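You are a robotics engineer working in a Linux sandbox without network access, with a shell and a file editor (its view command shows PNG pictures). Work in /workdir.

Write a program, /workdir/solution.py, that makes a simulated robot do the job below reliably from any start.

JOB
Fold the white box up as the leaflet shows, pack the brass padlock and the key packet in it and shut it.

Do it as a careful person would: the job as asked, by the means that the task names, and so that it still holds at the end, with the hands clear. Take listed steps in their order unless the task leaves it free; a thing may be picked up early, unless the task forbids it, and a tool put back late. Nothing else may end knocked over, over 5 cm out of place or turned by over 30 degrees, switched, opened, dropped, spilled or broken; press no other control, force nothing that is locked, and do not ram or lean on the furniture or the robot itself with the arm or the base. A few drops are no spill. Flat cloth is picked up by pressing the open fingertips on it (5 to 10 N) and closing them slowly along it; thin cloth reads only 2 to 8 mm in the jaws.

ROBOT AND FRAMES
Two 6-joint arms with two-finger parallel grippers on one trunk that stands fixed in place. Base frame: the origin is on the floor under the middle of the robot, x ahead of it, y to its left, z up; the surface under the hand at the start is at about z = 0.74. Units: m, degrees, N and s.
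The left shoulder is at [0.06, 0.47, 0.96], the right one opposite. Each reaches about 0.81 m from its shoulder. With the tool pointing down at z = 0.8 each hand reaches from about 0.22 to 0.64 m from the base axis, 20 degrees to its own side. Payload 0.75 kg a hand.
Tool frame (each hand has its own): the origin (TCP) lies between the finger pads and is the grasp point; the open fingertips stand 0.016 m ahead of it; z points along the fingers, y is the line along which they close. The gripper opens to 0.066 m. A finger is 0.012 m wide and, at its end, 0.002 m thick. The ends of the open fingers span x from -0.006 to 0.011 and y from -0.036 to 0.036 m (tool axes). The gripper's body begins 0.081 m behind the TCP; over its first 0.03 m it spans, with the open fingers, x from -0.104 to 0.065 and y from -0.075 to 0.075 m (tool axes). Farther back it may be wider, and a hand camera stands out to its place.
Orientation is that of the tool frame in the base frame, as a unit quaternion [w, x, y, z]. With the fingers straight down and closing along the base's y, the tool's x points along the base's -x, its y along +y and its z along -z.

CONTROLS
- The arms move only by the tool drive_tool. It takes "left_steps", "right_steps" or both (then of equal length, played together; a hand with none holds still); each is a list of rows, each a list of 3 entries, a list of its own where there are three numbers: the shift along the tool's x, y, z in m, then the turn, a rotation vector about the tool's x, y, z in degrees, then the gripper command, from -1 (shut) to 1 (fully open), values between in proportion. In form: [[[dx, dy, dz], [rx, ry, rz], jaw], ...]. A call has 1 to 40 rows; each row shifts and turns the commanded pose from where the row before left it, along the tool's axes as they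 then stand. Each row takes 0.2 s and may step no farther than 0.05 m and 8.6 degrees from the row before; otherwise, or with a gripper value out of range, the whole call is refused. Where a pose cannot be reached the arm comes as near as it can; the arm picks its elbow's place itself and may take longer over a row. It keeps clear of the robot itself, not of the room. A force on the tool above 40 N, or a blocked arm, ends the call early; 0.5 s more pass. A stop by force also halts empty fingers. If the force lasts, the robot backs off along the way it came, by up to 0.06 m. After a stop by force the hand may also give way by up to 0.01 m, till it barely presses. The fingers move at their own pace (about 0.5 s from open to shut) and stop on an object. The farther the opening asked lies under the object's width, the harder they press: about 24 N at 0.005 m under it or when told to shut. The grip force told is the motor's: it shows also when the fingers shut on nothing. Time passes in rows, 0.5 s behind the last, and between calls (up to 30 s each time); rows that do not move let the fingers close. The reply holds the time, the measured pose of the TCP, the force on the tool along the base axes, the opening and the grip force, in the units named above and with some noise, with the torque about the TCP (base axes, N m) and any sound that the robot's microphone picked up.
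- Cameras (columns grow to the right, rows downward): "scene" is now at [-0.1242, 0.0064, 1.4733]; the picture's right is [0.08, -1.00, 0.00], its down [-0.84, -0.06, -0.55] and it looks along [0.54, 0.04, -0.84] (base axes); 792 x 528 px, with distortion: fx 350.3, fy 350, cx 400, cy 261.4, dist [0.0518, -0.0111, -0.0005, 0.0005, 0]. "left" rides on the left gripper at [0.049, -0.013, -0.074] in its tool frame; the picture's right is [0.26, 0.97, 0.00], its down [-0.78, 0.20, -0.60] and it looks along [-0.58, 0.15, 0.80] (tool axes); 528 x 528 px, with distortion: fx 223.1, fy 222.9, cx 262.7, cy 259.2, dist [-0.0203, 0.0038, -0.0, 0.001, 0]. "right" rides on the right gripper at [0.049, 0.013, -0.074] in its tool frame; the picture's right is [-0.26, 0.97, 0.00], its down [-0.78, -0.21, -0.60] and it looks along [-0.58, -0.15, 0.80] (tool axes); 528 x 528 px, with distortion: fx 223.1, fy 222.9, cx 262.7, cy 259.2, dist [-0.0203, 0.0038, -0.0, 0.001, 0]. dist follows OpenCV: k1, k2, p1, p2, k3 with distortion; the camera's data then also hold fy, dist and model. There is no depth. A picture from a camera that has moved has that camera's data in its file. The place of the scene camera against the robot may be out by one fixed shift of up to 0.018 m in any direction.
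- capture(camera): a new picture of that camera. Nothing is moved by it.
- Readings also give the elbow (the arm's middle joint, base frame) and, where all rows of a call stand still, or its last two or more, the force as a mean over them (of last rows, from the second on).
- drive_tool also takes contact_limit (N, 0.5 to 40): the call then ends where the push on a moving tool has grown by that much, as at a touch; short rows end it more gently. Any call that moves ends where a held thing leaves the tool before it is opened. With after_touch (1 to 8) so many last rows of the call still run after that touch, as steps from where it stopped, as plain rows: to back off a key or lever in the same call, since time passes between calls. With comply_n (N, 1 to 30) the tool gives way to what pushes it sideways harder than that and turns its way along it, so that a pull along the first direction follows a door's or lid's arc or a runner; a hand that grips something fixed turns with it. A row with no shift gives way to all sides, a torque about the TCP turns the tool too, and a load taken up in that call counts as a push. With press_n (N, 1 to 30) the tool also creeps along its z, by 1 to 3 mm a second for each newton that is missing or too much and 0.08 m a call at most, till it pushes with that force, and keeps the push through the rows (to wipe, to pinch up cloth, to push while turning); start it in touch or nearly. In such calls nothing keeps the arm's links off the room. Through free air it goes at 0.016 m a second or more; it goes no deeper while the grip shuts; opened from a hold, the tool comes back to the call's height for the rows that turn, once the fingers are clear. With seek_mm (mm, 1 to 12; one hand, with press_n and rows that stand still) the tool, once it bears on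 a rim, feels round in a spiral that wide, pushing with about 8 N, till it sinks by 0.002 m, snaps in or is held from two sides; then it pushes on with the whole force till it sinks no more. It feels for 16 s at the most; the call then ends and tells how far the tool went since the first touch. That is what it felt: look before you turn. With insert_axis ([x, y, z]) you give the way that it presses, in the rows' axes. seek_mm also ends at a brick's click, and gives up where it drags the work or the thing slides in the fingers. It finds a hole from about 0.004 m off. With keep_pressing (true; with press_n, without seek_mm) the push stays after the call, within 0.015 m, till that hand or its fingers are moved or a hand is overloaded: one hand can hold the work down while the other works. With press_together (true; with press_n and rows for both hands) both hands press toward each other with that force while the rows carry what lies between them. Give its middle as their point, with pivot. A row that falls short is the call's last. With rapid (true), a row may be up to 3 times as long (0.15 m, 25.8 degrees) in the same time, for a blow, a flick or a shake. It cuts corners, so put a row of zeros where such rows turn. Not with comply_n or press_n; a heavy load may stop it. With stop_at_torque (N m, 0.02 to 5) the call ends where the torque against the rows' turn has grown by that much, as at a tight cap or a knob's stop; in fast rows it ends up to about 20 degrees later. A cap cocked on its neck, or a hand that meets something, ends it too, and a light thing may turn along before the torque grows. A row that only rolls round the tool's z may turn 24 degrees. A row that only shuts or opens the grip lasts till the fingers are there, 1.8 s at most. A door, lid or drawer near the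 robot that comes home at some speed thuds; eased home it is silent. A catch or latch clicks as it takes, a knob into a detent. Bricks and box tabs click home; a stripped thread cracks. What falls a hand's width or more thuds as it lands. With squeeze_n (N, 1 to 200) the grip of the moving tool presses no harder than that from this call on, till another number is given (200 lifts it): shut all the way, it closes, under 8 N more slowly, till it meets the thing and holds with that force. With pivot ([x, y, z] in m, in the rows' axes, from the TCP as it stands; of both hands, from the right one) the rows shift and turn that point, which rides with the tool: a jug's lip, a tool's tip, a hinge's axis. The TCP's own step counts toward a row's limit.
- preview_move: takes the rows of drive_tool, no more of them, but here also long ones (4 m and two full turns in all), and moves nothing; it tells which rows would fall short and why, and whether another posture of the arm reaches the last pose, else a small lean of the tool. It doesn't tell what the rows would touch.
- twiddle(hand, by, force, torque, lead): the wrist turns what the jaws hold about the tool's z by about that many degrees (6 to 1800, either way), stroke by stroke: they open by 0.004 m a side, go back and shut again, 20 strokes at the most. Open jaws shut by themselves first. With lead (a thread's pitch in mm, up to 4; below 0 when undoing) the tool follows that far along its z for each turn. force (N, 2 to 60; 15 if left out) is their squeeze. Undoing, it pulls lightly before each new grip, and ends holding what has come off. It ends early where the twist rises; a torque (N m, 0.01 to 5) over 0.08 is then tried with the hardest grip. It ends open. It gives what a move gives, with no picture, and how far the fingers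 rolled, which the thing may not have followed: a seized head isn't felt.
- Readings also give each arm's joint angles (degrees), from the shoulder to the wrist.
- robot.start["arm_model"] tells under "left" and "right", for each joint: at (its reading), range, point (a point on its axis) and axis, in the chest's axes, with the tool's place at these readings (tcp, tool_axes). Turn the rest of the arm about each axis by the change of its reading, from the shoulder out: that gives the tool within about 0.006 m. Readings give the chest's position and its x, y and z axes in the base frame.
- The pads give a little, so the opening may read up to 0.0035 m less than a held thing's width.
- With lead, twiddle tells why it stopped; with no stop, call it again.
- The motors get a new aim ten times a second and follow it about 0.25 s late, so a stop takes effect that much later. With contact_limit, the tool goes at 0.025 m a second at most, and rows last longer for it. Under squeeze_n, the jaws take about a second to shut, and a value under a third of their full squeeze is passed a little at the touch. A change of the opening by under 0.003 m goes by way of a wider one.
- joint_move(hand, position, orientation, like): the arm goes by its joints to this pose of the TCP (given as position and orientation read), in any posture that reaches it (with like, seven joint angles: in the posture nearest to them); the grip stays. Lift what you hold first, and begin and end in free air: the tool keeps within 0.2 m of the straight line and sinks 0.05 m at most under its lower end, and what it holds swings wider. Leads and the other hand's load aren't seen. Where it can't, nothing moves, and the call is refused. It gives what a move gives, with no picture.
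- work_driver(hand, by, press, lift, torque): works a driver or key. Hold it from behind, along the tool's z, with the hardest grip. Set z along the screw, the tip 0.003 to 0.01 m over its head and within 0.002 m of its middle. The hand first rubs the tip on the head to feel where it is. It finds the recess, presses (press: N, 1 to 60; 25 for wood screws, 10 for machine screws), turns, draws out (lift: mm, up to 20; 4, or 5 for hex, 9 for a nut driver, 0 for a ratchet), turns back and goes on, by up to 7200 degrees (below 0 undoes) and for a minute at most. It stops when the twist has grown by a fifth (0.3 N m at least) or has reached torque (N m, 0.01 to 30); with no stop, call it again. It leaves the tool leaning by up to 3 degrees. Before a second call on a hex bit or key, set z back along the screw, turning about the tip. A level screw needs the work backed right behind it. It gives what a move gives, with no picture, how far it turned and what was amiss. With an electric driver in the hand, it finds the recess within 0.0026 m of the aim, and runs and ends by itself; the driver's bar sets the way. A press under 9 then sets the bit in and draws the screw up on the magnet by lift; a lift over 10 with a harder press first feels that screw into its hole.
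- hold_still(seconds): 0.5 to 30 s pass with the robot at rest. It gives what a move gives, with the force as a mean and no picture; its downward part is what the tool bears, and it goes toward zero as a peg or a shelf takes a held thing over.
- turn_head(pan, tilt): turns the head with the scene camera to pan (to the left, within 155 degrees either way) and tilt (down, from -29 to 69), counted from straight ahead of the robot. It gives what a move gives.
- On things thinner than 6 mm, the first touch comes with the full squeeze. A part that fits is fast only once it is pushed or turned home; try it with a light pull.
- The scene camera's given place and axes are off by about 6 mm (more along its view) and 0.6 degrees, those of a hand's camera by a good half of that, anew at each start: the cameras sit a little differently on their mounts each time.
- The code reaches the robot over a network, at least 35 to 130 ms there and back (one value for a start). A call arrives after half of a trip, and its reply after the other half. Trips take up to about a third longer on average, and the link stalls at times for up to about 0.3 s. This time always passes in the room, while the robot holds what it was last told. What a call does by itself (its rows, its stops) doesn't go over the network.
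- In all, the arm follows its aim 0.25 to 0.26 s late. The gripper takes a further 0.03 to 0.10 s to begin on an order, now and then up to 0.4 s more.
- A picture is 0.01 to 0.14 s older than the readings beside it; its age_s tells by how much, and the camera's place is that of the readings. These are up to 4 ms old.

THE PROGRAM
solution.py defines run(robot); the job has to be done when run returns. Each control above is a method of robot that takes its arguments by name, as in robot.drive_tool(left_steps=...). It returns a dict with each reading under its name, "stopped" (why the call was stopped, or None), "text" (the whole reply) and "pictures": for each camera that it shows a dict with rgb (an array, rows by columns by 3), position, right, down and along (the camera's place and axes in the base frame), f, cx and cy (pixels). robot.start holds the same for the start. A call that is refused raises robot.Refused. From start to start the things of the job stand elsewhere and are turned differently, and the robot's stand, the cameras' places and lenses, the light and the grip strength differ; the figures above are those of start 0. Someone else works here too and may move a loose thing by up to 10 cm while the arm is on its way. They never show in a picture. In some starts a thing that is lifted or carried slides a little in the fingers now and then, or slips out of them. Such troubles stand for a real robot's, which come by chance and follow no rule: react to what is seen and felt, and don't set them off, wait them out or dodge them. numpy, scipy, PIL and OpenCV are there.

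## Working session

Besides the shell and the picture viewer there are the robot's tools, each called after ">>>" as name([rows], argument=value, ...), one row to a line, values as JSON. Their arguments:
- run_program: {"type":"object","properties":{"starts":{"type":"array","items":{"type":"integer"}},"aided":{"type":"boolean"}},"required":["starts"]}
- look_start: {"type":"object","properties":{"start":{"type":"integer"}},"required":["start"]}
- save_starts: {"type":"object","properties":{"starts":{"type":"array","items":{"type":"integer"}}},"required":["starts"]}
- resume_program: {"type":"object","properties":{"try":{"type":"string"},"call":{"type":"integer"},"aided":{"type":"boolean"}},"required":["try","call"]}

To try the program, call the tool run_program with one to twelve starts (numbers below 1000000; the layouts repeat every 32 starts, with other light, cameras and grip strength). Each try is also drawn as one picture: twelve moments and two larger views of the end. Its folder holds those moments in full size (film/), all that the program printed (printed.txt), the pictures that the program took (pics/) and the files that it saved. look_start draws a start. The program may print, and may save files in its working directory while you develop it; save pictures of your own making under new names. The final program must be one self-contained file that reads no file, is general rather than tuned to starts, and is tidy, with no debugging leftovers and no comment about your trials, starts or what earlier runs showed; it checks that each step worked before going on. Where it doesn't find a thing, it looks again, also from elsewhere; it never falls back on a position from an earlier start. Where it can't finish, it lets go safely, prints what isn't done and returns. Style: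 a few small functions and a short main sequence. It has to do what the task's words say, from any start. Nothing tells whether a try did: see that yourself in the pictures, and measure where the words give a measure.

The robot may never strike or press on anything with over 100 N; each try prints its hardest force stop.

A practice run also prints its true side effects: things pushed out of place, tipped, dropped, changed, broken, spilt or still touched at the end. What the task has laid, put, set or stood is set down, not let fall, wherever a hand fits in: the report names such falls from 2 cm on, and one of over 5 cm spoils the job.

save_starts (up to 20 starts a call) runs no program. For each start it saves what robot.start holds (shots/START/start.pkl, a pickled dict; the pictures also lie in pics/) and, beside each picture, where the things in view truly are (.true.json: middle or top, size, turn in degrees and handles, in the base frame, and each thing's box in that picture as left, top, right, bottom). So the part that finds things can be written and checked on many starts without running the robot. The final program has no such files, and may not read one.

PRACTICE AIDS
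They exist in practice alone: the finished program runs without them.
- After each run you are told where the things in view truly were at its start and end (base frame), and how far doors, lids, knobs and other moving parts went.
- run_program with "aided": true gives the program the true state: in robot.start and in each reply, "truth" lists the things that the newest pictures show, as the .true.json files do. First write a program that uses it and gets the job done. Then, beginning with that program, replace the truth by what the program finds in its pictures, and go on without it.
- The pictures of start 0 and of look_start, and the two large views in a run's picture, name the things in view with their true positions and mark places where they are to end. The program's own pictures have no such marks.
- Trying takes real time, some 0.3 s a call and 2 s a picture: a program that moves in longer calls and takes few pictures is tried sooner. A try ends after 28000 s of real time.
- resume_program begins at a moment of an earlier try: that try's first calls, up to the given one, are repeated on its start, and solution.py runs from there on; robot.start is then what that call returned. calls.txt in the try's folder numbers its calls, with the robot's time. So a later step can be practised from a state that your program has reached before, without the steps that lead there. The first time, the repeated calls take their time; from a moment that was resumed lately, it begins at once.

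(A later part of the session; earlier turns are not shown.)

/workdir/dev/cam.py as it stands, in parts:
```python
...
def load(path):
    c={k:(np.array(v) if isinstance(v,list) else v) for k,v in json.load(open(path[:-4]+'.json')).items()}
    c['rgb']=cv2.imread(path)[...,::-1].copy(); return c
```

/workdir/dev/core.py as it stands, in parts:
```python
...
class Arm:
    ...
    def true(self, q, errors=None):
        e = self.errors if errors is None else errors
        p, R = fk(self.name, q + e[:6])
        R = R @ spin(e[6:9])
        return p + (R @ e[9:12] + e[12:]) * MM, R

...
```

```bash
cd /workdir; cat dev/ops.py; cat dev/f6.py; cat dev/dbg.py; cat dev/calib.py; cat mk.sh
```

```text
# ---------------------------------------------------------------- the box

CARD = 3 * MM


def mirrored(half):
    return half + [(-x, y) for x, y in reversed(half)]


# Each panel of the flat blank, in mm: the panel it hangs on, the way out across its crease, how far out that is, and its outline.
PANELS = {
    'floor': (None, (0, 0), 0, mirrored([(86.5, -71.6), (86.5, 71.6)])),
    'front': ('floor', (0, -1), 71.6, mirrored([(87, -124.7), (87, -71.6)])),
    'top': ('front', (0, -1), 124.7, mirrored([(85, -131.5), (85, -124.7)])),
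    'inner': ('top', (0, -1), 131.5, mirrored([(30, -182.6), (31, -185.7), (64, -185.7), (65, -182.6), (82.5, -182.6), (84.6, -131.5)])),
    'back': ('floor', (0, 1), 71.6, mirrored([(86.5, 71.6), (86.5, 124.4)])),
    'lid': ('back', (0, 1), 124.4, mirrored([(82, 124.4), (82, 257.5)])),
    'flap': ('lid', (0, 1), 257.5, mirrored([(77.5, 257.5), (65.5, 301.6)])),
}
for s in (1, -1):
    PANELS['side', s] = 'floor', (s, 0), 86.5, [(86.5 * s, -68.3), (139.5 * s, -68.3), (139.5 * s, 68.3), (86.5 * s, 68.3)]
    PANELS['wing', s] = 'lid', (s, 0), 82, [(x * s, y) for x, y in (
        (82, 131), (90, 132.5), (99, 138), (108, 148), (117, 161.5), (126.6, 180), (126.6, 232.7), (82, 250.4))]
    for e in (1, -1):
        PANELS['ear', s, e] = ('side', s), (0, e), 68.3, [(x * s, y * e) for x, y in (
            (89.5, 68.3), (137.6, 68.3), (137.6, 107.5), (128, 127.8), (89.5, 127.8))]


class Box:
    """Where the blank lies and how far each crease is bent. Its x runs across it and its y toward the lid."""

    def __init__(self, centre, yaw, bends=None):
        self.centre, self.yaw, self.bends = np.array([centre[0], centre[1], TABLE]), yaw, dict(bends or {})
        self.R = rot(Z, yaw)
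        self.x, self.y = self.R[:, 0], self.R[:, 1]

    def __call__(self, x, y, z=0):
        """The place so many mm from the middle of the floor's underside."""
        return self.centre + self.R @ [x, y, z] * MM

    def placed(self):
        """For each panel, the turn and shift that take the middle of its card from the flat blank to the base frame."""
        frames = {None: (self.R, self(0, 0, 1.5))}
        for name, (parent, out, far, _) in PANELS.items():
            R, t = frames[parent]
            bend, crease = rot((out[1], -out[0], 0), self.bends.get(name, 0)), np.array([*out, 0]) * far * MM
            frames[name] = R @ bend, t + R @ (crease - bend @ crease)
        return frames

    def rims(self, but=()):
        """Points along the edges of the panels."""
        frames, points = self.placed(), []
        for name, (_, _, _, outline) in PANELS.items():
            flat = np.c_[outline, np.zeros(len(outline))] * MM
            along = np.vstack([flat + (np.roll(flat, 1, 0) - flat) * t for t in np.arange(5) / 5])
            points += [] if name in but else [along @ frames[name][0].T + frames[name][1]]
        return np.vstack(points)


def easiest(options, uprightness=0, rims=None):
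    """Of (arm, poses, anything) choices, the one that strains its arm least and, if that is asked for, leans least."""
    return min(options, key=lambda option: max(strain(option[0], option[1], rims), 0.6 * bool(uprightness))
               + uprightness * np.arccos(min(1, -option[1][0].R[2, 2])))


def travel(*moves):
    """Take each (arm, pose) there through free air."""
    plans = {}
    for arm, goal in moves:
        above = arm.pose.shifted(Z * max(0, TABLE + 0.1 - arm.pose.tip[2]), push=(0, 0, 0))
        if arm.adrift:
            arm.go(above, step=0.03)
            arm.home(above)
        rows = arm.line([above], step=0.03) if arm.pose.tip[2] < TABLE + 0.085 else []
        over = goal.shifted(Z * max(0, TABLE + 0.1 - goal.tip[2]))
        plans[arm] = rows + arm.swing(over) + arm.line([goal], step=0.025)
    if not drive(plans):
        raise Trouble('a hand met something on its way')


class Straddle:
    """Poses with one finger on each side of a crease. Lengths are in mm from the crease, on top of the card."""

    def __init__(self, hinge, out, flip, lean):
        self.hinge, self.out, self.flip, self.lean = hinge, out, flip, lean

    def pose(self, finger, out, up, roll, gap, push=0, bite=0):
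        R = rot(np.cross(self.out, Z), roll) @ rot(self.out, self.lean) @ frame(-Z, -self.out * self.flip)
        return Pose(self.hinge + (self.out * out + Z * up) * MM, R, gap * MM, finger * self.flip, bite * MM, -Z * push)

    def inner(self, inside, roll, gap, lift=0, push=0, bite=0):
        return self.pose(1, -inside, lift, roll, gap, push, bite)

    def outer(self, out, up, roll=0, gap=66, push=0, bite=0):
        return self.pose(-1, out, up, roll, gap, push, bite)


def straddles(arms, hinges, out):
    for arm, hinge, flip, lean in itertools.product(arms, hinges, (1, -1), range(-40, 41, 10)):
        at = Straddle(hinge, out, flip, lean)
        yield arm, [at.inner(8, -3, 66), at.inner(8, 18, 60), at.inner(30, 40, 20)], at


def ratchet(arm, at, length, angle, tilt, top, key):
    """Pinch a flap that stands at this angle by its edge, roll it up and shut the jaws on it. Gives how far it went."""
    inside = min(61 - length * cosd(angle), length - 10, 12 if angle == 0 else 66)

    def gap(roll):
        return inside * cosd(roll) + np.sqrt(max(length ** 2 - (length * sind(angle) + inside * sind(roll)) ** 2, 300))
    arm.go(at.inner(inside, tilt, 66, lift=3), at.inner(inside, tilt, 66, lift=-1), at.inner(inside, tilt, 66, push=25), step=0.012)
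    arm.go(*[at.inner(inside, tilt, gap(0) - 1, push=25, bite=14)] * 3, squeeze_n=9)
    show('pinch %.0f %.0f' % (angle, inside), arm, key)
    peak = 0
    if arm.grip > 3 or angle > 40:
        arm.go(*[at.inner(inside, roll, gap(roll) - 2, push=push, bite=14) for roll, push in ((8, 24), (top / 2, 20), (top, 14))], turn=3.5)
        while angle > 20 and arm.opening > 0.013 and not arm.adrift:
            before = arm.opening / MM
            arm.go(at.inner(inside, top, max(before - 11, 10), push=8, bite=4))
            if before - arm.opening / MM < 4:
                break
        ahead = (arm.opening / MM - inside * cosd(top)) / length
        if ahead < 0.1:
            peak = 180 - atand(length - inside, 0.75 * inside + 12)
        elif arm.grip > 3:
            peak = top + np.degrees(np.arcsin(min((length * sind(angle) + inside * sind(top)) / length, 0.7)))
        show('roll %.0f' % peak, arm, key)
        arm.go(at.inner(inside, top, 66, push=5), squeeze_n=200)
    arm.go(at.inner(inside, 0, 66, lift=4), turn=7, squeeze_n=200)
    return peak


def crease(arm, at, length, key, hold, goal=115, top=40):
    peak = 0
    for attempt, tilt in enumerate((-2.8, -3.1, -2.6) * 3):
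        if arm.adrift or not attempt:
            hold_down(arm.other, hold) if attempt else 0
            travel((arm, at.inner(min(61 - length, 12), -2.8, 66, lift=12)))
        angle = max(0.585 * (peak - 14), 0)
        peak = max(peak, ratchet(arm, at, length, angle, tilt if angle < 8 else 0, top, key))
        if peak > goal:
            break
    arm.go(at.inner(28, 10, 66, lift=20), at.inner(28, 10, 66, lift=70), turn=7)
    show('done %.0f' % peak, arm, key)


def wall_grip(box, side, along, flip, lean):
    """A pose with the open jaws round a standing side."""
    out = box.x * side
    return Pose(box(90 * side, along, 28), rot(out, lean) @ frame(-Z, out * flip), 0.046)


def take_side(arm, box, side, pose):
    """Shut the jaws on a side and stand it upright."""
    travel((arm, pose.shifted(box.x * side * 0.006)))
    shut = pose.shifted(-box.x * side * 0.003, gap=CARD, bite=0.01)
    arm.go(shut.toward(pose, 0.4), shut, shut, squeeze_n=200)
    return shut


def slide(arms, box, side, goal):
    """Take a standing side and slide the blank to the goal."""
    arm, (here, there), _ = easiest((arm, [wall_grip(b, side, along, flip, lean) for b in (box, goal)], None)
                                    for arm in arms for along in (-30, 0, 30) for flip in (1, -1) for lean in range(-40, 41, 10))
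    take_side(arm, box, side, here)
    show('grip', arm)
    arm.go(there.shifted(-goal.x * side * 0.003, gap=CARD, bite=0.01), step=0.012, turn=3)
    show('slid', arm)
    arm.go(there, there, there.shifted(Z * 0.06))
    return arm


def upright(arm, lean, toward, turn):
    """Tool axes with the fingers down, the hand leaning toward a bearing, and the jaws closing along another."""
    return rot(rot(Z, toward) @ Y, lean) @ frame(-Z, rot(Z, turn) @ X)


def stances(arm, place, turns, leans=(0, 10, 20, 30, 40)):
    to = SHOULDER[arm.name] - place
    for lean, aside, turn in itertools.product(leans, (-60, -30, 0, 30, 60), turns):
        if lean or not aside:
            yield upright(arm, lean, atand(to[1], to[0]) + aside, turn)


def hold_down(arm, place):
    """Press the shut fingertips on the card so that it cannot slide."""
    _, (pose,) = easiest((arm, [Pose(place, R)]) for R in stances(arm, place, range(0, 360, 30), (20, 30, 40)))
    travel((arm, pose.shifted(Z * 0.01)))
    arm.go(pose, pose.but(push=-20 * Z), step=0.006)


def fold_ear(arm, box, side, end, reach):
    """One hand holds the side upright while the other pushes its ear round with the shut fingertips."""
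    def place(angle, off):
        along, in_ = np.array([0, end]), np.array([-side, 0])
        return box(*np.array([86.5 * side, 68.3 * end]) + along * (36 * cosd(angle) + off * sind(angle)) + in_ * (36 * sind(angle) - off * cosd(angle)), 52)
    holder = arm.other
    grips = [wall_grip(box, side, 0, flip, lean * end * side) for flip in (1, -1) for lean in (33, 38)]
    _, (grip,) = easiest((holder, [grip]) for grip in grips if grip.R[:, 0] @ box.y * end > 0)
    take_side(holder, box, side, grip)
    show('held %.2f' % strain(holder, [grip]), holder)
    way = [place(0, 26)] + [place(angle, 10) for angle in np.linspace(0, reach, 9)]
    _, poses = easiest(((arm, [Pose(p + R[:, 2] * 0.018, R) for p in way[::3]])
                        for R in stances(arm, way[4], range(0, 360, 30), (0, 10, 20, 30))), 0.5)
    R = poses[0].R
    poses = [Pose(p + R[:, 2] * 0.018, R) for p in way]
    show('ear strain %.2f' % strain(arm, poses), arm)
    travel((arm, poses[0]))
    arm.go(*poses[1:6], step=0.012)
    show('half', arm)
    arm.go(*poses[6:], step=0.012)
    show('swept', arm)
    arm.go(poses[-2].shifted(Z * 0.005), poses[-3].shifted(Z * 0.015), poses[-4].shifted(Z * 0.05))
    holder.go(grip, grip)


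def raise_front(arm, box):
    """Lift the inner wall's edge, get under it, stand the front wall up and bend the inner wall over it."""
    hold = box(0, 170, 3)
    hold_down(arm.other, hold)
    _, poses, at = easiest(((arm, [at.inner(10, -3, 66), at.inner(10, 36, 58)], at) for _, _, at in
                            straddles([arm], [box(x, -131.5, 3) for x in (-12, 0, 12)], -box.y)), 0.3, box.rims())
    print('inner', at.lean, at.flip, '%.2f' % strain(arm, poses, box.rims()))
    crease(arm, at, 51.1, ['I', 'T', 'F'], hold, goal=30, top=36)

    def way(at):
        poses = [at.outer(122, 12, -45, 0), at.outer(122, -0.5, -45, 0), at.outer(90, -0.5, -45, 0)]
        poses += [at.outer(88 * cosd(a), 88 * sind(a), -45 + a / 3, 0) for a in range(15, 91, 15)]
        return poses + [at.outer(-4 - 30 * sind(a), 54 + 30 * cosd(a), -12, 0) for a in (30, 60, 90, 120)]
    _, poses, at = easiest((arm, way(at), at) for at in (Straddle(box(0, -71.6, 3), -box.y, flip, lean) for flip in (1, -1) for lean in (-10, 0, 10)))
    print('arc', at.lean, at.flip, '%.2f' % strain(arm, poses))
    travel((arm, poses[0]))
    arm.go(*poses[1:3], step=0.008)
    show('under', arm)
    arm.go(*poses[3:9], step=0.012)
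    show('up', arm)
    arm.go(*poses[9:11], step=0.008)
    show('half', arm)
    arm.robot.capture(camera='right')
    arm.go(*poses[11:], step=0.008)
    show('bent', arm)
    arm.robot.capture(camera='right')
    arm.go(*poses[11:7:-1], at.outer(30, 110, -20, 0))
    show('free', arm)


def roll_in(arm, box):
    """One finger backs the front wall while the other rolls the inner wall down until its tabs click."""
    def way(at):
        return [at.outer(75, 42, -58), at.outer(34, 22, -58), at.outer(15, 33, -58), at.outer(1.5, 39, -58), at.outer(1.5, 39, -58, 42),
                at.outer(1.5, 38, -30, 36), at.outer(1.5, 27, -3, 34), at.outer(1.5, 15, 0, 28), at.outer(1.5, 14, 0, 10, bite=10)]
    _, poses, at = easiest((arm, way(at), at) for at in (Straddle(box(0, -71.6, 3), -box.y, flip, lean) for flip in (1, -1) for lean in (-10, 0, 10)))
    print('roll', at.lean, at.flip, '%.2f' % strain(arm, poses))
    travel((arm, poses[0]))
    for i, j in ((1, 4), (4, 6), (6, 8), (8, 9)):
        arm.go(*poses[i:j], poses[j - 1], step=0.008, turn=4, squeeze_n=200)
        show('r%d' % j, arm)
        arm.robot.capture(camera='right')
    arm.go(at.outer(8, 14, 0, 26), at.outer(8, 14, 0, 26), at.outer(8, 80, 0, 26))
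    show('free', arm)

def side_up(robot, arms, side):
    box = see(robot)
    hold_down(arms[0], box(0, -160, 3))
    arm, poses, at = easiest(straddles(arms[1:], [box(86.5 * side, y, 3) for y in (0, 45)], box.x * side), 0.3)
    crease(arm, at, 53, ['R' if side > 0 else 'L'], box(0, -160, 3), goal=140)
    travel((arms[0], arms[0].pose.shifted(Z * 0.08, push=(0, 0, 0))))
    print(where(), angles())
def main(robot):
    robot, L, R = begin(robot)
    VERBOSE[0] = False
    side_up(robot, [L, R], 1)
    slide([R], see(robot), 1, Box([0.39, -0.03], 180))
    side_up(robot, [L, R], -1)
    slide([R], see(robot), 1, Box([0.385, -0.02], 180))
    for side in (1, -1):
        for arm, end in ((R, 1), (L, -1)):
            travel((L, ready(L)), (R, ready(R)))
            fold_ear(arm, see(robot), side, end, 155)
    travel((L, ready(L)), (R, ready(R)))
    robot.capture(camera='left')
    print(where(), angles())
    VERBOSE[0] = True
    raise_front(L, see(robot))
    roll_in(L, see(robot))
    travel((L, ready(L)), (R, ready(R)))
    robot.capture(camera='left'); robot.capture(camera='right')
import pickle
np.set_printoptions(suppress=True, linewidth=200)
SHORT = {'white box ' + k: v for k, v in {'right side': 'R', 'left side': 'L', 'right front ear': 'rf', 'left front ear': 'lf', 'right back ear': 'rb', 'left back ear': 'lb', 'front wall': 'F', 'wall top': 'T', 'inner wall': 'I', 'back wall': 'B', 'lid': 'lid', 'right lid wing': 'rw', 'left lid wing': 'lw', 'lid flap': 'flap'}.items()}
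TR, LOG = {}, []
class Spy:
    def __init__(s, robot): s.robot = robot; s.start = robot.start; s.Refused = robot.Refused; s.note(robot.start)
    def note(s, r):
        for t in r.get('truth', []): TR[SHORT.get(t['name'], t['name'])] = t
        TR['t'] = r.get('t', TR.get('t'))
    def __getattr__(s, k):
        def call(**kw):
            r = getattr(s.robot, k)(**kw); s.note(r); s.last = r
            ex = [l for l in r['text'].split('\n') if l and not l.startswith(('t:', 'left_', 'right_', 'chest', 'head pan', 'left joints', 'right joints', 'stops so far'))]
            if ex and k != 'capture': print('  !', r['t'], ' | '.join(ex)[:170])
            return r
        return call
def angles(keys=None): return ' '.join('%s=%.0f' % (k, TR[k]['now']) for k in (keys or SHORT.values()) if k in TR and (keys or abs(TR[k]['now']) > 1))
def where(): b = TR['white box']; return 't%.0f box %.0f %.0f %.0f %s t%s' % (TR['t'], b['centre'][0] * 1000, b['centre'][1] * 1000, b['centre'][2] * 1000, b['yaw'], b['tilt'])
def state(a):
    m = a.measured(); return '%s e%s r%s F%s g%.1f/%.0f' % (a.name[0], ((m.tip - a.pose.tip) * 1000).round().astype(int), (a.pose.R @ turn_between(a.pose.R, m.R)).round().astype(int), a.force.round().astype(int), a.opening * 1000, a.grip)
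def true_box():
    b = TR['white box']; Rb = rot(Z, b['yaw']); c = np.array([b['centre'][0], b['centre'][1], TABLE])
    return c, Rb
def which(robot):
    return {-10.2: 1, 25.3: 23, 18.9: 27}[min((-10.2, 25.3, 18.9), key=lambda v: abs(v - robot.start['head pan, tilt'][0]))]
def parked(a): s = 1 if a.name == 'left' else -1; return Pose([0.33, 0.4 * s, 0.95], frame(-Z, rot(Z, -15 * s) @ Y), OPEN)
def begin(robot, home=True):
    robot = Spy(robot); L, R = Arm(robot, 'left'), Arm(robot, 'right')
    L.other, R.other = R, L
    for a in (L, R):
        a.errors = np.array(CAL[which(robot), a.name]); a.take_measured()
        if home: a.home(parked(a))
    robot.capture(camera='scene')
    return robot, L, R

_drive = drive
def drive(plans, **kw):
    ok = _drive(plans, **kw)
    for a in plans:
        if ok: LOG.append(dict(name=a.name, aim=ik(a.name, *a.aim), q=a.q, sense=a.sense, qm=a.read_q, push=a.pose.push, F=a.force, M=np.array(a.robot.last[a.name + '_torque']), t=TR['t']))
    return ok

VERBOSE = [True]
def show(t, arm, key=None):
    if VERBOSE[0]: print(' ', t, where(), angles(key), state(arm))
KEYS = dict(R=('side', 1), L=('side', -1), rf=('ear', 1, -1), lf=('ear', -1, -1), rb=('ear', 1, 1), lb=('ear', -1, 1), F='front', T='top', I='inner', B='back', lid='lid', flap='flap', rw=('wing', 1), lw=('wing', -1))
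def see(robot):
    return Box(TR['white box']['centre'], TR['white box']['yaw'], {v: TR[k]['now'] for k, v in KEYS.items() if k in TR})
def ready(a): s = 1 if a.name == 'left' else -1; return Pose([0.38, 0.17 * s - 0.02, 0.88], upright(a, 20, 90 * s, 0), a.pose.gap)
def run(robot):
    try: main(robot)
    except Trouble as e: print('TROUBLE', e, where(), angles())
def resume(robot):
    robot, L, R = begin(robot, False)
    for a in (L, R): a.home(a.pose.shifted(Z * 0.01))
    return robot, L, R
CAL={(1, 'right'): [-1.217, -0.36, 0.136, 4.171, -1.234, 0.696, 0.025, -0.503, 0.696, -0.078, 0.079, -0.396, -4.247, -3.9, -1.274], (1, 'left'): [0.708, 0.071, 0.209, -2.061, 2.185, -1.392, -0.196, 0.138, -1.392, -0.326, -0.122, 0.427, 7.474, 0.942, 1.815], (23, 'right'): [-0.786, -0.497, 0.307, 3.245, -2.949, 1.822, 0.086, -0.11, 1.822, -0.143, 0.14, 0.179, -8.451, -4.278, -0.625], (23, 'left'): [-0.69, -0.328, 0.475, 1.194, -2.766, -1.416, -0.134, -0.212, -1.416, -0.509, 0.158, 0.052, -5.945, 1.186, 1.095], (27, 'right'): [0.865, 0.045, -0.027, -2.334, -1.004, 0.362, 0.053, -0.096, 0.362, -0.071, 0.158, 0.283, -2.46, -0.013, -0.909], (27, 'left'): [0.584, -0.128, -0.213, -2.409, 2.965, 0.852, -0.372, -0.291, 0.853, -0.66, 0.117, 0.495, 9.49, 1.977, -0.25]}
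#!/bin/sh
cd /workdir; cat dev/core.py dev/calib.py dev/dbg.py "$@" > solution.py
```

```bash
cd /workdir; ls runs/040_start23 runs/040_start23/* | head -60; cat runs/040_start23/calls.txt | tail -70; ls shots/1 shots/1/pics tmp
```

```text
runs/040_start23/calls.txt
runs/040_start23/film.png
runs/040_start23/printed.txt
runs/040_start23/solution.py

runs/040_start23:
calls.txt
film
film.png
pics
printed.txt
solution.py

runs/040_start23/film:
00_0s.png
01_15s.png
02_35s.png
03_52s.png
04_71s.png
05_88s.png
06_114s.png
07_138s.png
08_167s.png
09_196s.png
10_233s.png
11_277s.png

runs/040_start23/pics:
000_left.json
000_left.png
000_right.json
000_right.png
000_scene.json
000_scene.png
003_scene.json
003_scene.png
141_left.json
141_left.png
157_right.json
157_right.png
159_right.json
159_right.png
164_right.json
164_right.png
166_right.json
166_right.png
168_right.json
168_right.png
170_right.json
170_right.png
173_left.json
173_left.png
174_right.json
174_right.png
73 143.7 s drive_tool
74 145.5 s drive_tool
75 149.4 s drive_tool
76 150.7 s drive_tool
77 151.5 s drive_tool
78 153.2 s drive_tool
79 154.6 s drive_tool
80 158.3 s drive_tool
81 159.6 s drive_tool
82 162.1 s drive_tool
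83 164.7 s drive_tool
84 167.0 s drive_tool
85 168.4 s drive_tool
86 169.5 s drive_tool
87 173.4 s drive_tool
88 175.2 s drive_tool
89 176.5 s drive_tool
90 179.6 s drive_tool
91 182.2 s drive_tool
92 184.5 s drive_tool
93 185.9 s drive_tool
94 187.1 s drive_tool
95 189.6 s drive_tool
96 193.2 s drive_tool
97 194.5 s drive_tool
98 196.4 s drive_tool
99 199.0 s drive_tool
100 201.4 s drive_tool
101 202.8 s drive_tool
102 204.4 s drive_tool
103 208.3 s drive_tool
104 210.1 s drive_tool
105 211.4 s drive_tool
106 214.8 s drive_tool
107 217.5 s drive_tool
108 219.7 s drive_tool
109 221.2 s drive_tool
110 222.8 s drive_tool
111 225.6 s drive_tool
112 225.8 s capture
113 227.9 s drive_tool
114 229.8 s drive_tool
115 232.8 s drive_tool
116 234.8 s drive_tool
117 236.2 s drive_tool
118 239.6 s drive_tool
119 240.7 s drive_tool
120 242.6 s drive_tool
121 244.3 s drive_tool
122 248.6 s drive_tool
123 250.5 s drive_tool
124 253.6 s drive_tool
125 255.3 s drive_tool
126 255.4 s capture
127 256.9 s drive_tool
128 257.0 s capture
129 259.1 s drive_tool
130 261.3 s drive_tool
131 264.3 s drive_tool
132 264.5 s capture
133 267.7 s drive_tool
134 267.8 s capture
135 270.5 s drive_tool
136 270.6 s capture
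137 271.9 s drive_tool
138 272.0 s capture
139 274.1 s drive_tool
140 276.6 s drive_tool
141 276.7 s capture
142 276.8 s capture
shots/1:
pics
start.pkl

shots/1/pics:
000_left.json
000_left.png
000_left.true.json
000_right.json
000_right.png
000_right.true.json
000_scene.json
000_scene.png
000_scene.true.json

tmp:
a.png
b.png
cal.pkl
cal.py
cal2.py
cal3.py
e.py
feas.py
fing.py
fit.py
geo.py
kp.py
kp2.py
kp3.py
log.pkl
ov0.png
ov1.png
stiff.py
t.py
top.py
top2.py
```

View /workdir/start0/pics/000_scene.png

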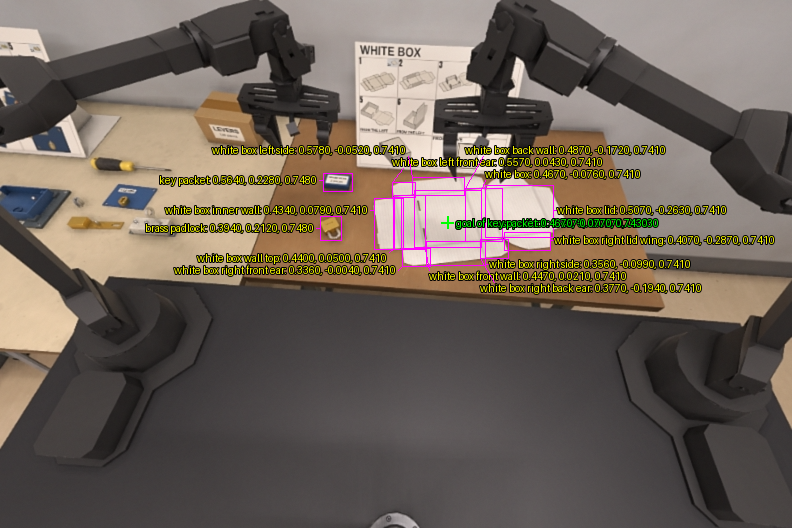

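```bash
cd /workdir; cat dev/mont.py; python3 dev/mont.py 040_start23 3 0.9 last 9; cat runs/040_start23/printed.txt | tail -40; cat dev/mock.py; cat dev/vis0.py
```

```text
import sys, cv2, numpy as np, glob
# usage: mont.py run cols scale n1 n2 ...   (hand pictures are turned upright)
run=glob.glob(f'runs/{int(sys.argv[1]):03d}_*')[0]; cols=int(sys.argv[2]); sc=float(sys.argv[3])
fs=sorted(glob.glob(run+'/pics/*.png'),key=lambda f:(int(f.split('/')[-1].split('_')[0]),f))
sel=sys.argv[4:]
if sel and sel[0]=='last': fs=fs[-int(sel[1]):]
elif sel and sel[0]=='from': fs=[f for f in fs if int(f.split('/')[-1].split('_')[0])>=int(sel[1])][:int(sel[2]) if len(sel)>2 else 99]
elif sel: fs=[f for f in fs if int(f.split('/')[-1].split('_')[0]) in map(int,sel)]
ims=[]
for f in fs:
    im=cv2.imread(f)
    if 'scene' in f: im=cv2.resize(im[110:374,264:528],(528,528),interpolation=cv2.INTER_CUBIC)
    else: im=cv2.rotate(im,cv2.ROTATE_180)
    im=cv2.resize(im,None,fx=sc,fy=sc,interpolation=cv2.INTER_AREA if sc<1 else cv2.INTER_CUBIC)
    cv2.putText(im,f.split('/')[-1][:-4],(3,15),0,0.5,(0,255,255),1); ims.append(im)
while len(ims)%cols: ims.append(ims[0]*0)
cv2.imwrite('tmp/a.png',np.vstack([np.hstack(ims[i:i+cols]) for i in range(0,len(ims),cols)]))
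t60 box 424 -46 742 -173.0 t0 R=73 rf=-1
t146 box 381 -33 742 177.0 t0 R=73 L=71
t226 box 389 -23 742 -180.0 t0 R=73 L=74 rf=78 lf=75 rb=83 lb=75
inner -20 1 0.59
  pinch 0 10 t236 box 389 -23 742 -180.0 t0 I=0 T=1 F=-0 l e[-2  2  0] r[1 0 0] F[-3  5 24] g59.4/6
  roll 43 t240 box 389 -23 741 -180.0 t0 I=25 T=15 F=-0 l e[1 6 1] r[-1 -1  4] F[-6 11 19] g53.1/9
  done 43 t244 box 389 -23 742 -180.0 t0 I=6 T=1 F=-0 l e[-1  0  0] r[0 0 0] F[ 1 -1 -8] g66.0/0
arc -10 -1 0.49
  under t250 box 395 -26 742 179.0 t0 R=73 L=74 rf=78 lf=75 rb=83 lb=75 I=5 l e[13 18 -1] r[1 0 2] F[-9 16 12] g0.1/17
  up t254 box 395 -26 741 179.0 t0 R=73 L=74 rf=82 lf=81 rb=83 lb=75 F=68 T=25 I=20 l e[2 5 1] r[0 0 1] F[-9 12  2] g0.1/18
  half t255 box 395 -26 741 179.0 t0 R=73 L=71 rf=106 lf=107 rb=83 lb=75 F=95 T=27 I=20 l e[3 0 6] r[0 0 0] F[-10  12   5] g0.1/17
  bent t257 box 395 -26 741 179.0 t0 R=74 L=74 rf=116 lf=116 rb=83 lb=75 F=97 T=31 I=37 l e[ 3 -8 26] r[-2 -2  0] F[-2  3 27] g0.1/17
  free t259 box 395 -26 742 179.0 t0 R=74 L=74 rf=79 lf=75 rb=83 lb=75 F=50 T=14 I=16 l e[ 0 -3  1] r[0 0 0] F[  8 -11  -3] g0.1/18
roll -10 -1 0.68
  r4 t264 box 395 -26 746 179.0 t3 R=74 L=74 rf=84 lf=84 rb=83 lb=75 F=76 T=8 I=11 B=3 l e[ 3  6 -2] r[1 0 0] F[-7  7 -3] g65.9/0
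  r6 t268 box 395 -26 742 179.0 t0 R=74 L=69 rf=87 lf=86 rb=82 lb=75 F=82 T=-2 I=3 l e[4 6 0] r[0 0 1] F[-8 10  2] g36.1/1
  r8 t270 box 395 -26 741 179.0 t0 R=71 L=69 rf=87 lf=87 rb=82 lb=75 F=84 T=-2 I=4 l e[4 4 6] r[0 0 1] F[-9 15  9] g29.1/1
  r9 t272 box 397 -27 742 178.0 t0 R=71 L=69 rf=90 lf=90 rb=82 lb=75 F=90 T=-6 I=-2 l e[ 7 -1  8] r[ 0 -1  0] F[ 12 -11   3] g2.2/22
  free t274 box 397 -29 764 178.0 t13 R=71 L=69 rf=79 lf=78 rb=82 lb=75 F=63 T=2 I=8 B=6 lid=7 l e[ 0  2 -2] r[1 0 0] F[ 1  0 -8] g26.2/0
import sys, pickle, json, os, copy
import numpy as np
S=int(sys.argv[1]); G={}
exec(open('/workdir/solution.py').read(),G)
from scipy.spatial.transform import Rotation as Rot
q2R=lambda q:Rot.from_quat(np.roll(q,-1)).as_matrix()
class Robot:
    class Refused(Exception): pass
    def __init__(s):
        s.t0=0; s.start=pickle.load(open(f'/workdir/shots/{S}/start.pkl','rb')); s.start['truth']=json.load(open(f'/workdir/shots/{S}/pics/000_scene.true.json'))['things']
        s.st={k:v for k,v in s.start.items() if k!='pictures'}; s.st['text']=''; s.st['stopped']=None; s.q={}; s.n=0; s.lo={}; s.hi={}
        s.P={n:(np.array(s.st[n+'_position']),q2R(s.st[n+'_orientation'])) for n in('left','right')}
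    def drive_tool(s,**kw):
        for n in('left','right'):
            p,R=s.P[n]
            for d,w,j in kw.get(n+'_steps',[]):
                assert np.linalg.norm(d)<=0.05*(3 if kw.get('rapid') else 1) and np.linalg.norm(w)<=8.6*(3 if kw.get('rapid') else 1) and abs(j)<=1,(d,w,j)
                p=p+R@d; R=R@Rot.from_rotvec(w,degrees=True).as_matrix(); s.n+=1
                q=s.q[n]=G['ik'](n,p,R); s.st[n+'_opening']=(j+1)*0.033
                s.lo[n]=np.minimum(s.lo.get(n,q),q); s.hi[n]=np.maximum(s.hi.get(n,q),q)
                s.st[n+'_joint angles']=np.insert(q*(np.array([-1,1,1,-1,1,-1]) if n=='left' else 1),2,0).tolist()
            s.P[n]=p,R; s.st[n+'_position']=p.tolist(); s.st[n+'_orientation']=np.roll(Rot.from_matrix(R).as_quat(),1).tolist()
        return dict(s.st)
    def joint_move(s,hand,position,orientation,like=None):
        s.P[hand]=np.array(position),q2R(orientation); s.q[hand]=G['ik'](hand,*s.P[hand])
        return s.drive_tool(**{hand+'_steps':[[[0,0,0],[0,0,0],s.st[hand+'_opening']/0.0331-1]]})
    def capture(s,camera,**k): return dict(text='',truth=s.st['truth'],pictures={camera:s.start['pictures'][camera]})
    def hold_still(s,**kw): return dict(s.st)
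    def turn_head(s,**kw): return dict(s.st)
_read=G['Arm'].read
def read(a,r):
    _read(a,r)
    if hasattr(a,'pose'): a.opening=a.pose.gap; a.grip=8
G['Arm'].read=read
def setnow(**k):
    for t in r.st['truth']:
        if G['SHORT'].get(t['name']) in k: t['now']=k[G['SHORT'][t['name']]]
def wrap(name,after):
    f=G.get(name)
    def g(*a,**k):
        o=f(*a,**k); after(*a); return o
    if f: G[name]=g
def slid(arms,box,side,goal):
    for t in r.st['truth']:
        if t['name']=='white box': t['centre']=list(goal.centre); t['yaw']=goal.yaw
wrap('slide',slid); wrap('fold_ear',lambda *a:setnow(R=70,L=70,rf=75,lf=75,rb=75,lb=75))
os.chdir('/workdir/tmp'); r=Robot()
import io,contextlib
with contextlib.redirect_stdout(io.StringIO()) if len(sys.argv)<3 else contextlib.nullcontext(): G['run'](r)
print('ok rows',r.n); [print(n,r.lo[n].round(),r.hi[n].round()) for n in r.lo]
from scipy.optimize import least_squares
from scipy.ndimage import map_coordinates, gaussian_filter
def lens(c, V):
    x, y = V[..., 0] / V[..., 2], V[..., 1] / V[..., 2]; k1, k2, p1, p2, k3 = c['dist']; r = x * x + y * y; f = 1 + k1 * r + k2 * r * r + k3 * r ** 3
    return np.stack([c['f'] * (x * f + 2 * p1 * x * y + p2 * (r + 2 * x * x)) + c['cx'], c['fy'] * (y * f + p1 * (r + 2 * y * y) + 2 * p2 * x * y) + c['cy']], -1)
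def at(im, q): return map_coordinates(im, [q[..., 1], q[..., 0]], order=1, mode='nearest')
def rv2R(v): return Rot.from_rotvec(v).as_matrix()
MOUNT = {n: (np.array([0.0485, s * 0.013, -0.074]), np.array([[-s * 0.2562, 0.9666, 0], [-0.7759, -s * 0.2055, -0.5964], [-0.5763, -s * 0.153, 0.8027]]).T) for n, s in (('left', -1), ('right', 1))}
def finger_edges(gap):
    P, T = [], []
    for s in (1, -1):
        A, B = np.array([-1.2, gap * 500, 16.1]), np.array([8.9, gap * 500 + 0.2, 16.5])
        for a, b, n in ((A + 25 * np.array([-.352, .093, -1]), A, 12), (A, B, 8), (B, B + 20 * np.array([.215, .379, -1]), 12)):
            t = np.linspace(.15, .85, n)[:, None]; P.append((a + (b - a) * t) * [1, s, 1]); T.append(np.tile((b - a) * [s, 1, s], (n, 1)))
    return np.vstack(P) / 1000, np.vstack(T) / 1e6
def find_mount(name, pics, gap):
    p0, Rc = MOUNT[name]; P, T = finger_edges(gap); x = np.zeros(3); c = pics[0]
    lin = gaussian_filter(np.mean([c['rgb'].astype(float).mean(2) for c in pics], 0), 0.7)
    for rg in (22, 16, 12, 8, 5, 3, 3):
        uv = lens(c, (P - p0 - x) @ Rc); t = lens(c, (P + T - p0 - x) @ Rc) - uv; n = np.c_[-t[:, 1], t[:, 0]]; n /= np.linalg.norm(n, axis=1)[:, None]
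        if at(lin, uv + 22 * n).mean() < at(lin, uv - 22 * n).mean(): n = -n
        s = np.arange(-rg, rg + .1, 0.25); q = uv[:, None] + s[None, :, None] * n[:, None]
        gr = (at(lin, q + 0.5 * n[:, None]) - at(lin, q - 0.5 * n[:, None])); e = q[np.arange(len(q)), gr.argmax(1)]; ok = gr.max(1) > 6
        r = least_squares(lambda x: np.r_[((lens(c, (P - p0 - x) @ Rc) - e) * n).sum(1) * ok, x / 0.01], x, loss='cauchy', f_scale=max(.5, rg / 5)); x = r.x
    return p0 + x, np.median(abs(r.fun))
OUTLINE = [[(0, -182.6), (28, -182.6)], [(32, -185.7), (63, -185.7)], [(67, -182.6), (82.5, -182.6)], [(82.5, -182.6), (84.6, -131.5)],
 [(89.5, -127.8), (128, -127.8), (137.6, -107.5), (137.6, -70)], [(139.5, -68), (139.5, 68)], [(137.6, 70), (137.6, 107.5), (128, 127.8), (89.5, 127.8)],
 [(90, 132.5), (99, 138), (108, 148), (117, 161.5), (126.6, 180), (126.6, 232.7), (84, 249.6)], [(77, 259), (65.5, 301.6), (0, 301.6)], [(65, -67), (31, -67)], [(31, -63), (65, -63)]]
def outline(step=4):
    P, N = [], []
    for ch in OUTLINE:
        for a, b in zip(ch, ch[1:]):
            a, b = np.array(a, float), np.array(b, float); L = np.linalg.norm(b - a); d = (b - a) / L; n = np.array([d[1], -d[0]])
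            if a[1] in (-67, -63): n = -n if False else n
            for t in np.linspace(2, L - 2, max(2, int(L / step))):
                for s in (1, -1): P.append(np.r_[(a + d * t) * [s, 1], 3]); N.append(np.r_[n * [s, 1], 0])
    return np.array(P) / 1000, np.array(N)
def flat_edges(c, pos, Rc, W, NW, rg):
    if 'lin' not in c:
        c['lin'] = gaussian_filter(c['rgb'][..., 2].astype(float), 0.7); mx = c['rgb'].max(2)
        c['dark'] = cv2.dilate(cv2.morphologyEx((mx < 0.38 * np.percentile(mx, 90)).astype(np.uint8), cv2.MORPH_OPEN, np.ones((7, 7))), np.ones((9, 9))).astype(float)
    pr = lambda P: lens(c, (P - pos) @ Rc)
    uv = pr(W); t = pr(W + np.cross(NW, Z) * 1e-4) - uv; n = np.c_[t[:, 1], -t[:, 0]]; n *= np.sign(((pr(W + NW * 1e-4) - uv) * n).sum(1))[:, None]; n /= np.linalg.norm(n, axis=1)[:, None] + 1e-12
    s = np.arange(-rg, rg + .1, 0.25); q = uv[:, None] + s[None, :, None] * n[:, None]
    gr = at(c['lin'], q - 0.5 * n[:, None]) - at(c['lin'], q + 0.5 * n[:, None]); k = gr.argmax(1); e = q[np.arange(len(q)), k]
    V = (W - pos) @ Rc
    ok = (gr.max(1) > 10) & (at(c['dark'], e) == 0) & (uv > 4).all(1) & (uv[:, 0] < c['rgb'].shape[1] - 5) & (uv[:, 1] < c['rgb'].shape[0] - 5) & (V[:, 2] > 0.03) & (np.hypot(V[:, 0], V[:, 1]) < 1.7 * V[:, 2]) & (k > 0) & (k < len(s) - 1)
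    return ok, e, nTraceback (most recent call last):
  File "/workdir/dev/mont.py", line 3, in <module>
    run=glob.glob(f'runs/{int(sys.argv[1]):03d}_*')[0]; cols=int(sys.argv[2]); sc=float(sys.argv[3])
                          ~~~^^^^^^^^^^^^^
ValueError: invalid literal for int() with base 10: '040_start23'
```

View /workdir/tmp/a.png

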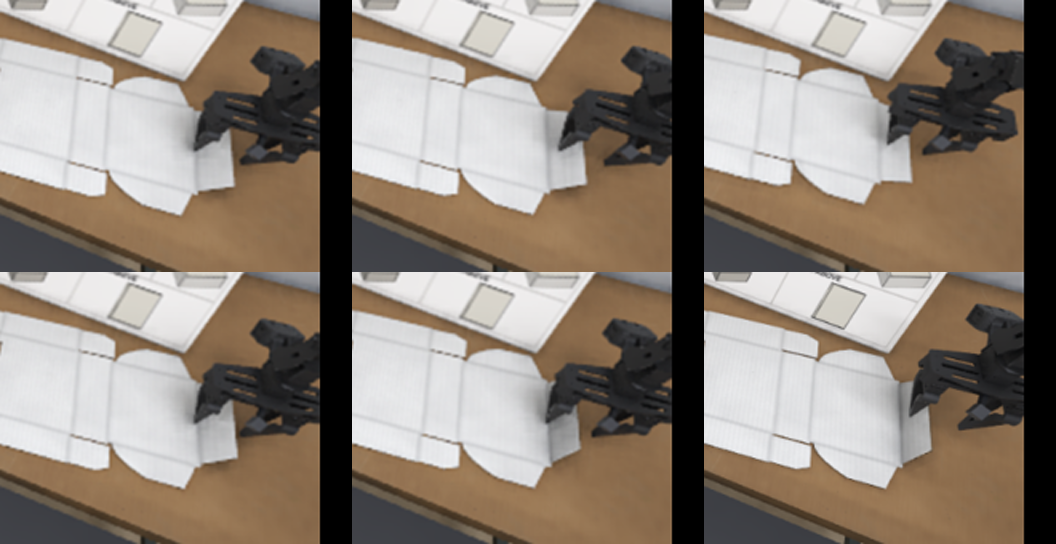

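```bash
cd /workdir; sed -i "s|^run=glob.glob(f'runs/{int(sys.argv\[1\]):03d}_\*')\[0\];|run='runs/'+sys.argv[1] if '_' in sys.argv[1] else glob.glob(f'runs/{int(sys.argv[1]):03d}_*')[0];|" dev/mont.py; python3 dev/mont.py 040_start23 3 0.9 last 9
```

```text
(no output)
```

View /workdir/tmp/a.png

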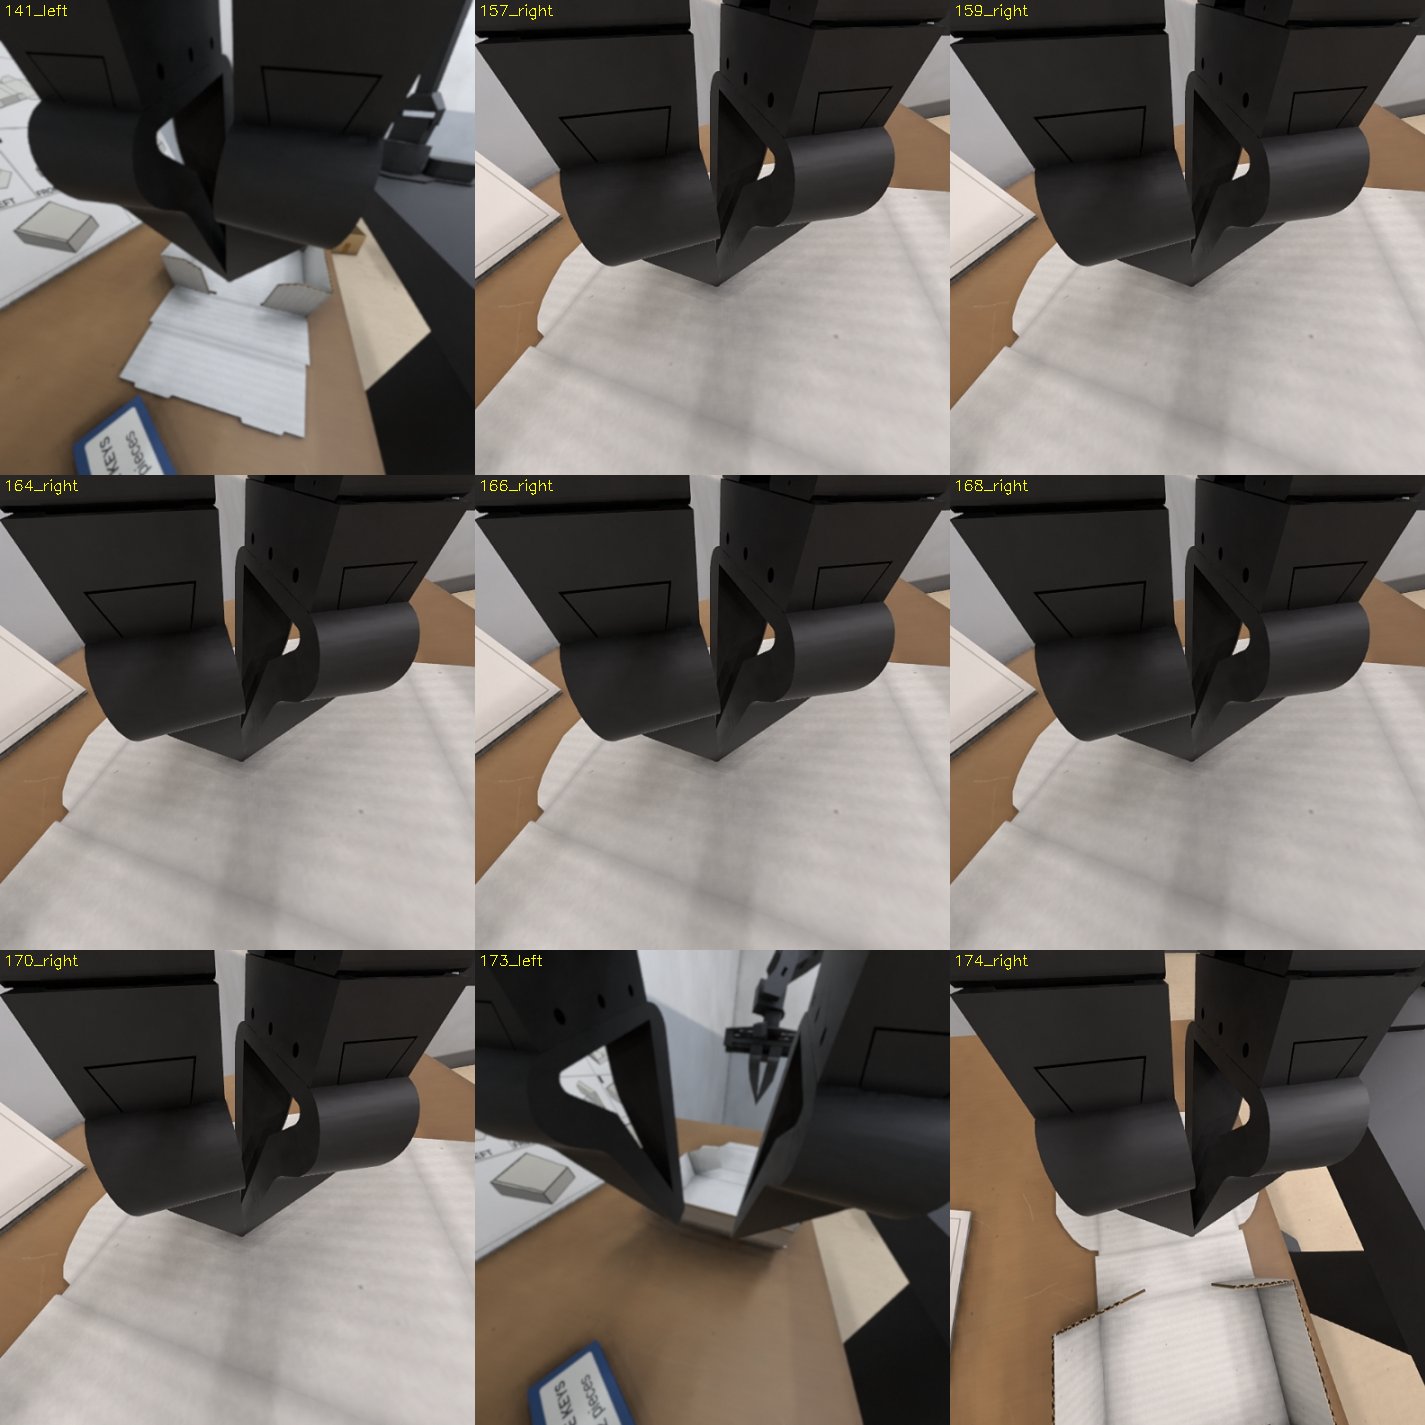

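```bash
cd /workdir; grep -hE "(R|L)=1[3-9][0-9]" runs/*/printed.txt | cut -c1-170 | head -40; echo; grep -lE "(R|L)=1[4-9][0-9]" runs/*/printed.txt; grep -hE "(rf|lf|rb|lb)=-[0-9]{1,3}" runs/*/printed.txt | grep -E "=-([2-9]|[1-9][0-9])" | cut -c1-170 | head -20; python3 -c "
import json;d=json.load(open('shots/1/pics/000_scene.true.json'))
for t in d['things'][:6]: print(t)"
```

```text
  shut t48 box 422 -36 741 -170.0 t0 R=141 r e[-4 -1  1] r[-1  1  0] F[-8 -7 24] g15.0/6
  over t36 box 410 -36 741 -167.0 t0 R=139 r e[-7  4  8] r[0 1 1] F[-15 -12  16] g66.2/1
  roll 158 t54 box 436 -60 741 174.0 t0 R=138 r e[-1 -1  1] r[-1  0  0] F[-16 -12  21] g13.4/8
  roll 122 t42 box 424 -49 741 -173.0 t0 R=131 r e[-9 -3  1] r[-1  1  1] F[-16 -11  26] g4.3/0
  roll 158 t56 box 432 -44 741 -172.0 t0 R=144 r e[3 1 2] r[-1 -1  0] F[-14 -12  24] g15.9/10
  roll 122 t39 box 406 -38 741 -168.0 t0 R=136 r e[-7 -3  2] r[-1  1  0] F[-12 -11  26] g3.8/11
  roll 158 t51 box 406 -38 741 -168.0 t0 R=143 r e[0 0 0] r[0 0 0] F[4 1 5] g16.8/6

runs/035_start27/printed.txt
runs/038_start23/printed.txt
runs/038_start27/printed.txt
  swept t128 box 370 -41 742 177.0 t0 R=74 L=34 lf=-2 rb=-1 I=1 l e[-2  2  1] r[0 0 0] F[-8 11  1] g0.0/25
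t131 box 370 -41 742 177.0 t0 R=73 L=34 lf=-2 rb=-1 I=1
  grip t61 box 414 -37 742 -167.0 t0 R=88 rf=-2 rb=-2 r e[4 2 9] r[ 1 -1  1] F[-7 -9  2] g2.0/33
  slid t63 box 396 -33 742 180.0 t0 R=88 rf=-2 rb=-2 r e[6 1 9] r[ 1 -1  0] F[ -6 -10   2] g2.0/33
t140 box 371 -45 741 172.0 t0 R=75 L=13 rf=-2 rb=-2
  half t169 box 451 -10 742 180.0 t0 R=41 L=55 rb=-3 r e[-1  0  0] r[0 0 0] F[-7 -8  3] g0.0/24
{'name': 'white box', 'centre': [0.422, -0.065, 0.741], 'size': [0.173, 0.143, 0.003], 'yaw': 173.0, 'tilt': 0, 'foot_top_z': [0.74, 0.743], 'box': [352, 267, 404, 317]}
{'name': 'brass padlock', 'centre': [0.492, 0.198, 0.748], 'size': [0.04, 0.064, 0.017], 'yaw': 16.0, 'tilt': 0, 'foot_top_z': [0.74, 0.757], 'box': [276, 273, 299, 289]}
{'name': 'white box inside', 'top': [0.422, -0.066, 0.743], 'size': [0.146, 0.106], 'yaw': 173.0}
{'name': 'key packet', 'centre': [0.41, 0.216, 0.748], 'size': [0.07, 0.044, 0.017], 'yaw': 3.0, 'tilt': 0, 'foot_top_z': [0.74, 0.757], 'box': [267, 293, 286, 320]}
{'name': 'white box right side', 'centre': [0.31, -0.051, 0.741], 'moves': 'turns', 'axis': [0.12, 0.99, 0.0], 'pivot': [0.337, -0.054, 0.741], 'now': -0.0, 'shut_open': [90.0, 0.0], 'box': [352, 314, 405, 334]}
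{'name': 'white box inner wall', 'centre': [0.441, 0.092, 0.741], 'handles': [[0.444, 0.11, 0.741]], 'moves': 'turns', 'axis': [0.99, -0.12, 0.0], 'pivot': [0.438, 0.066, 0.741], 'now': -0.0, 'shut_open': [90.0, 0.0], 'box': [311, 270, 335, 317]}
```

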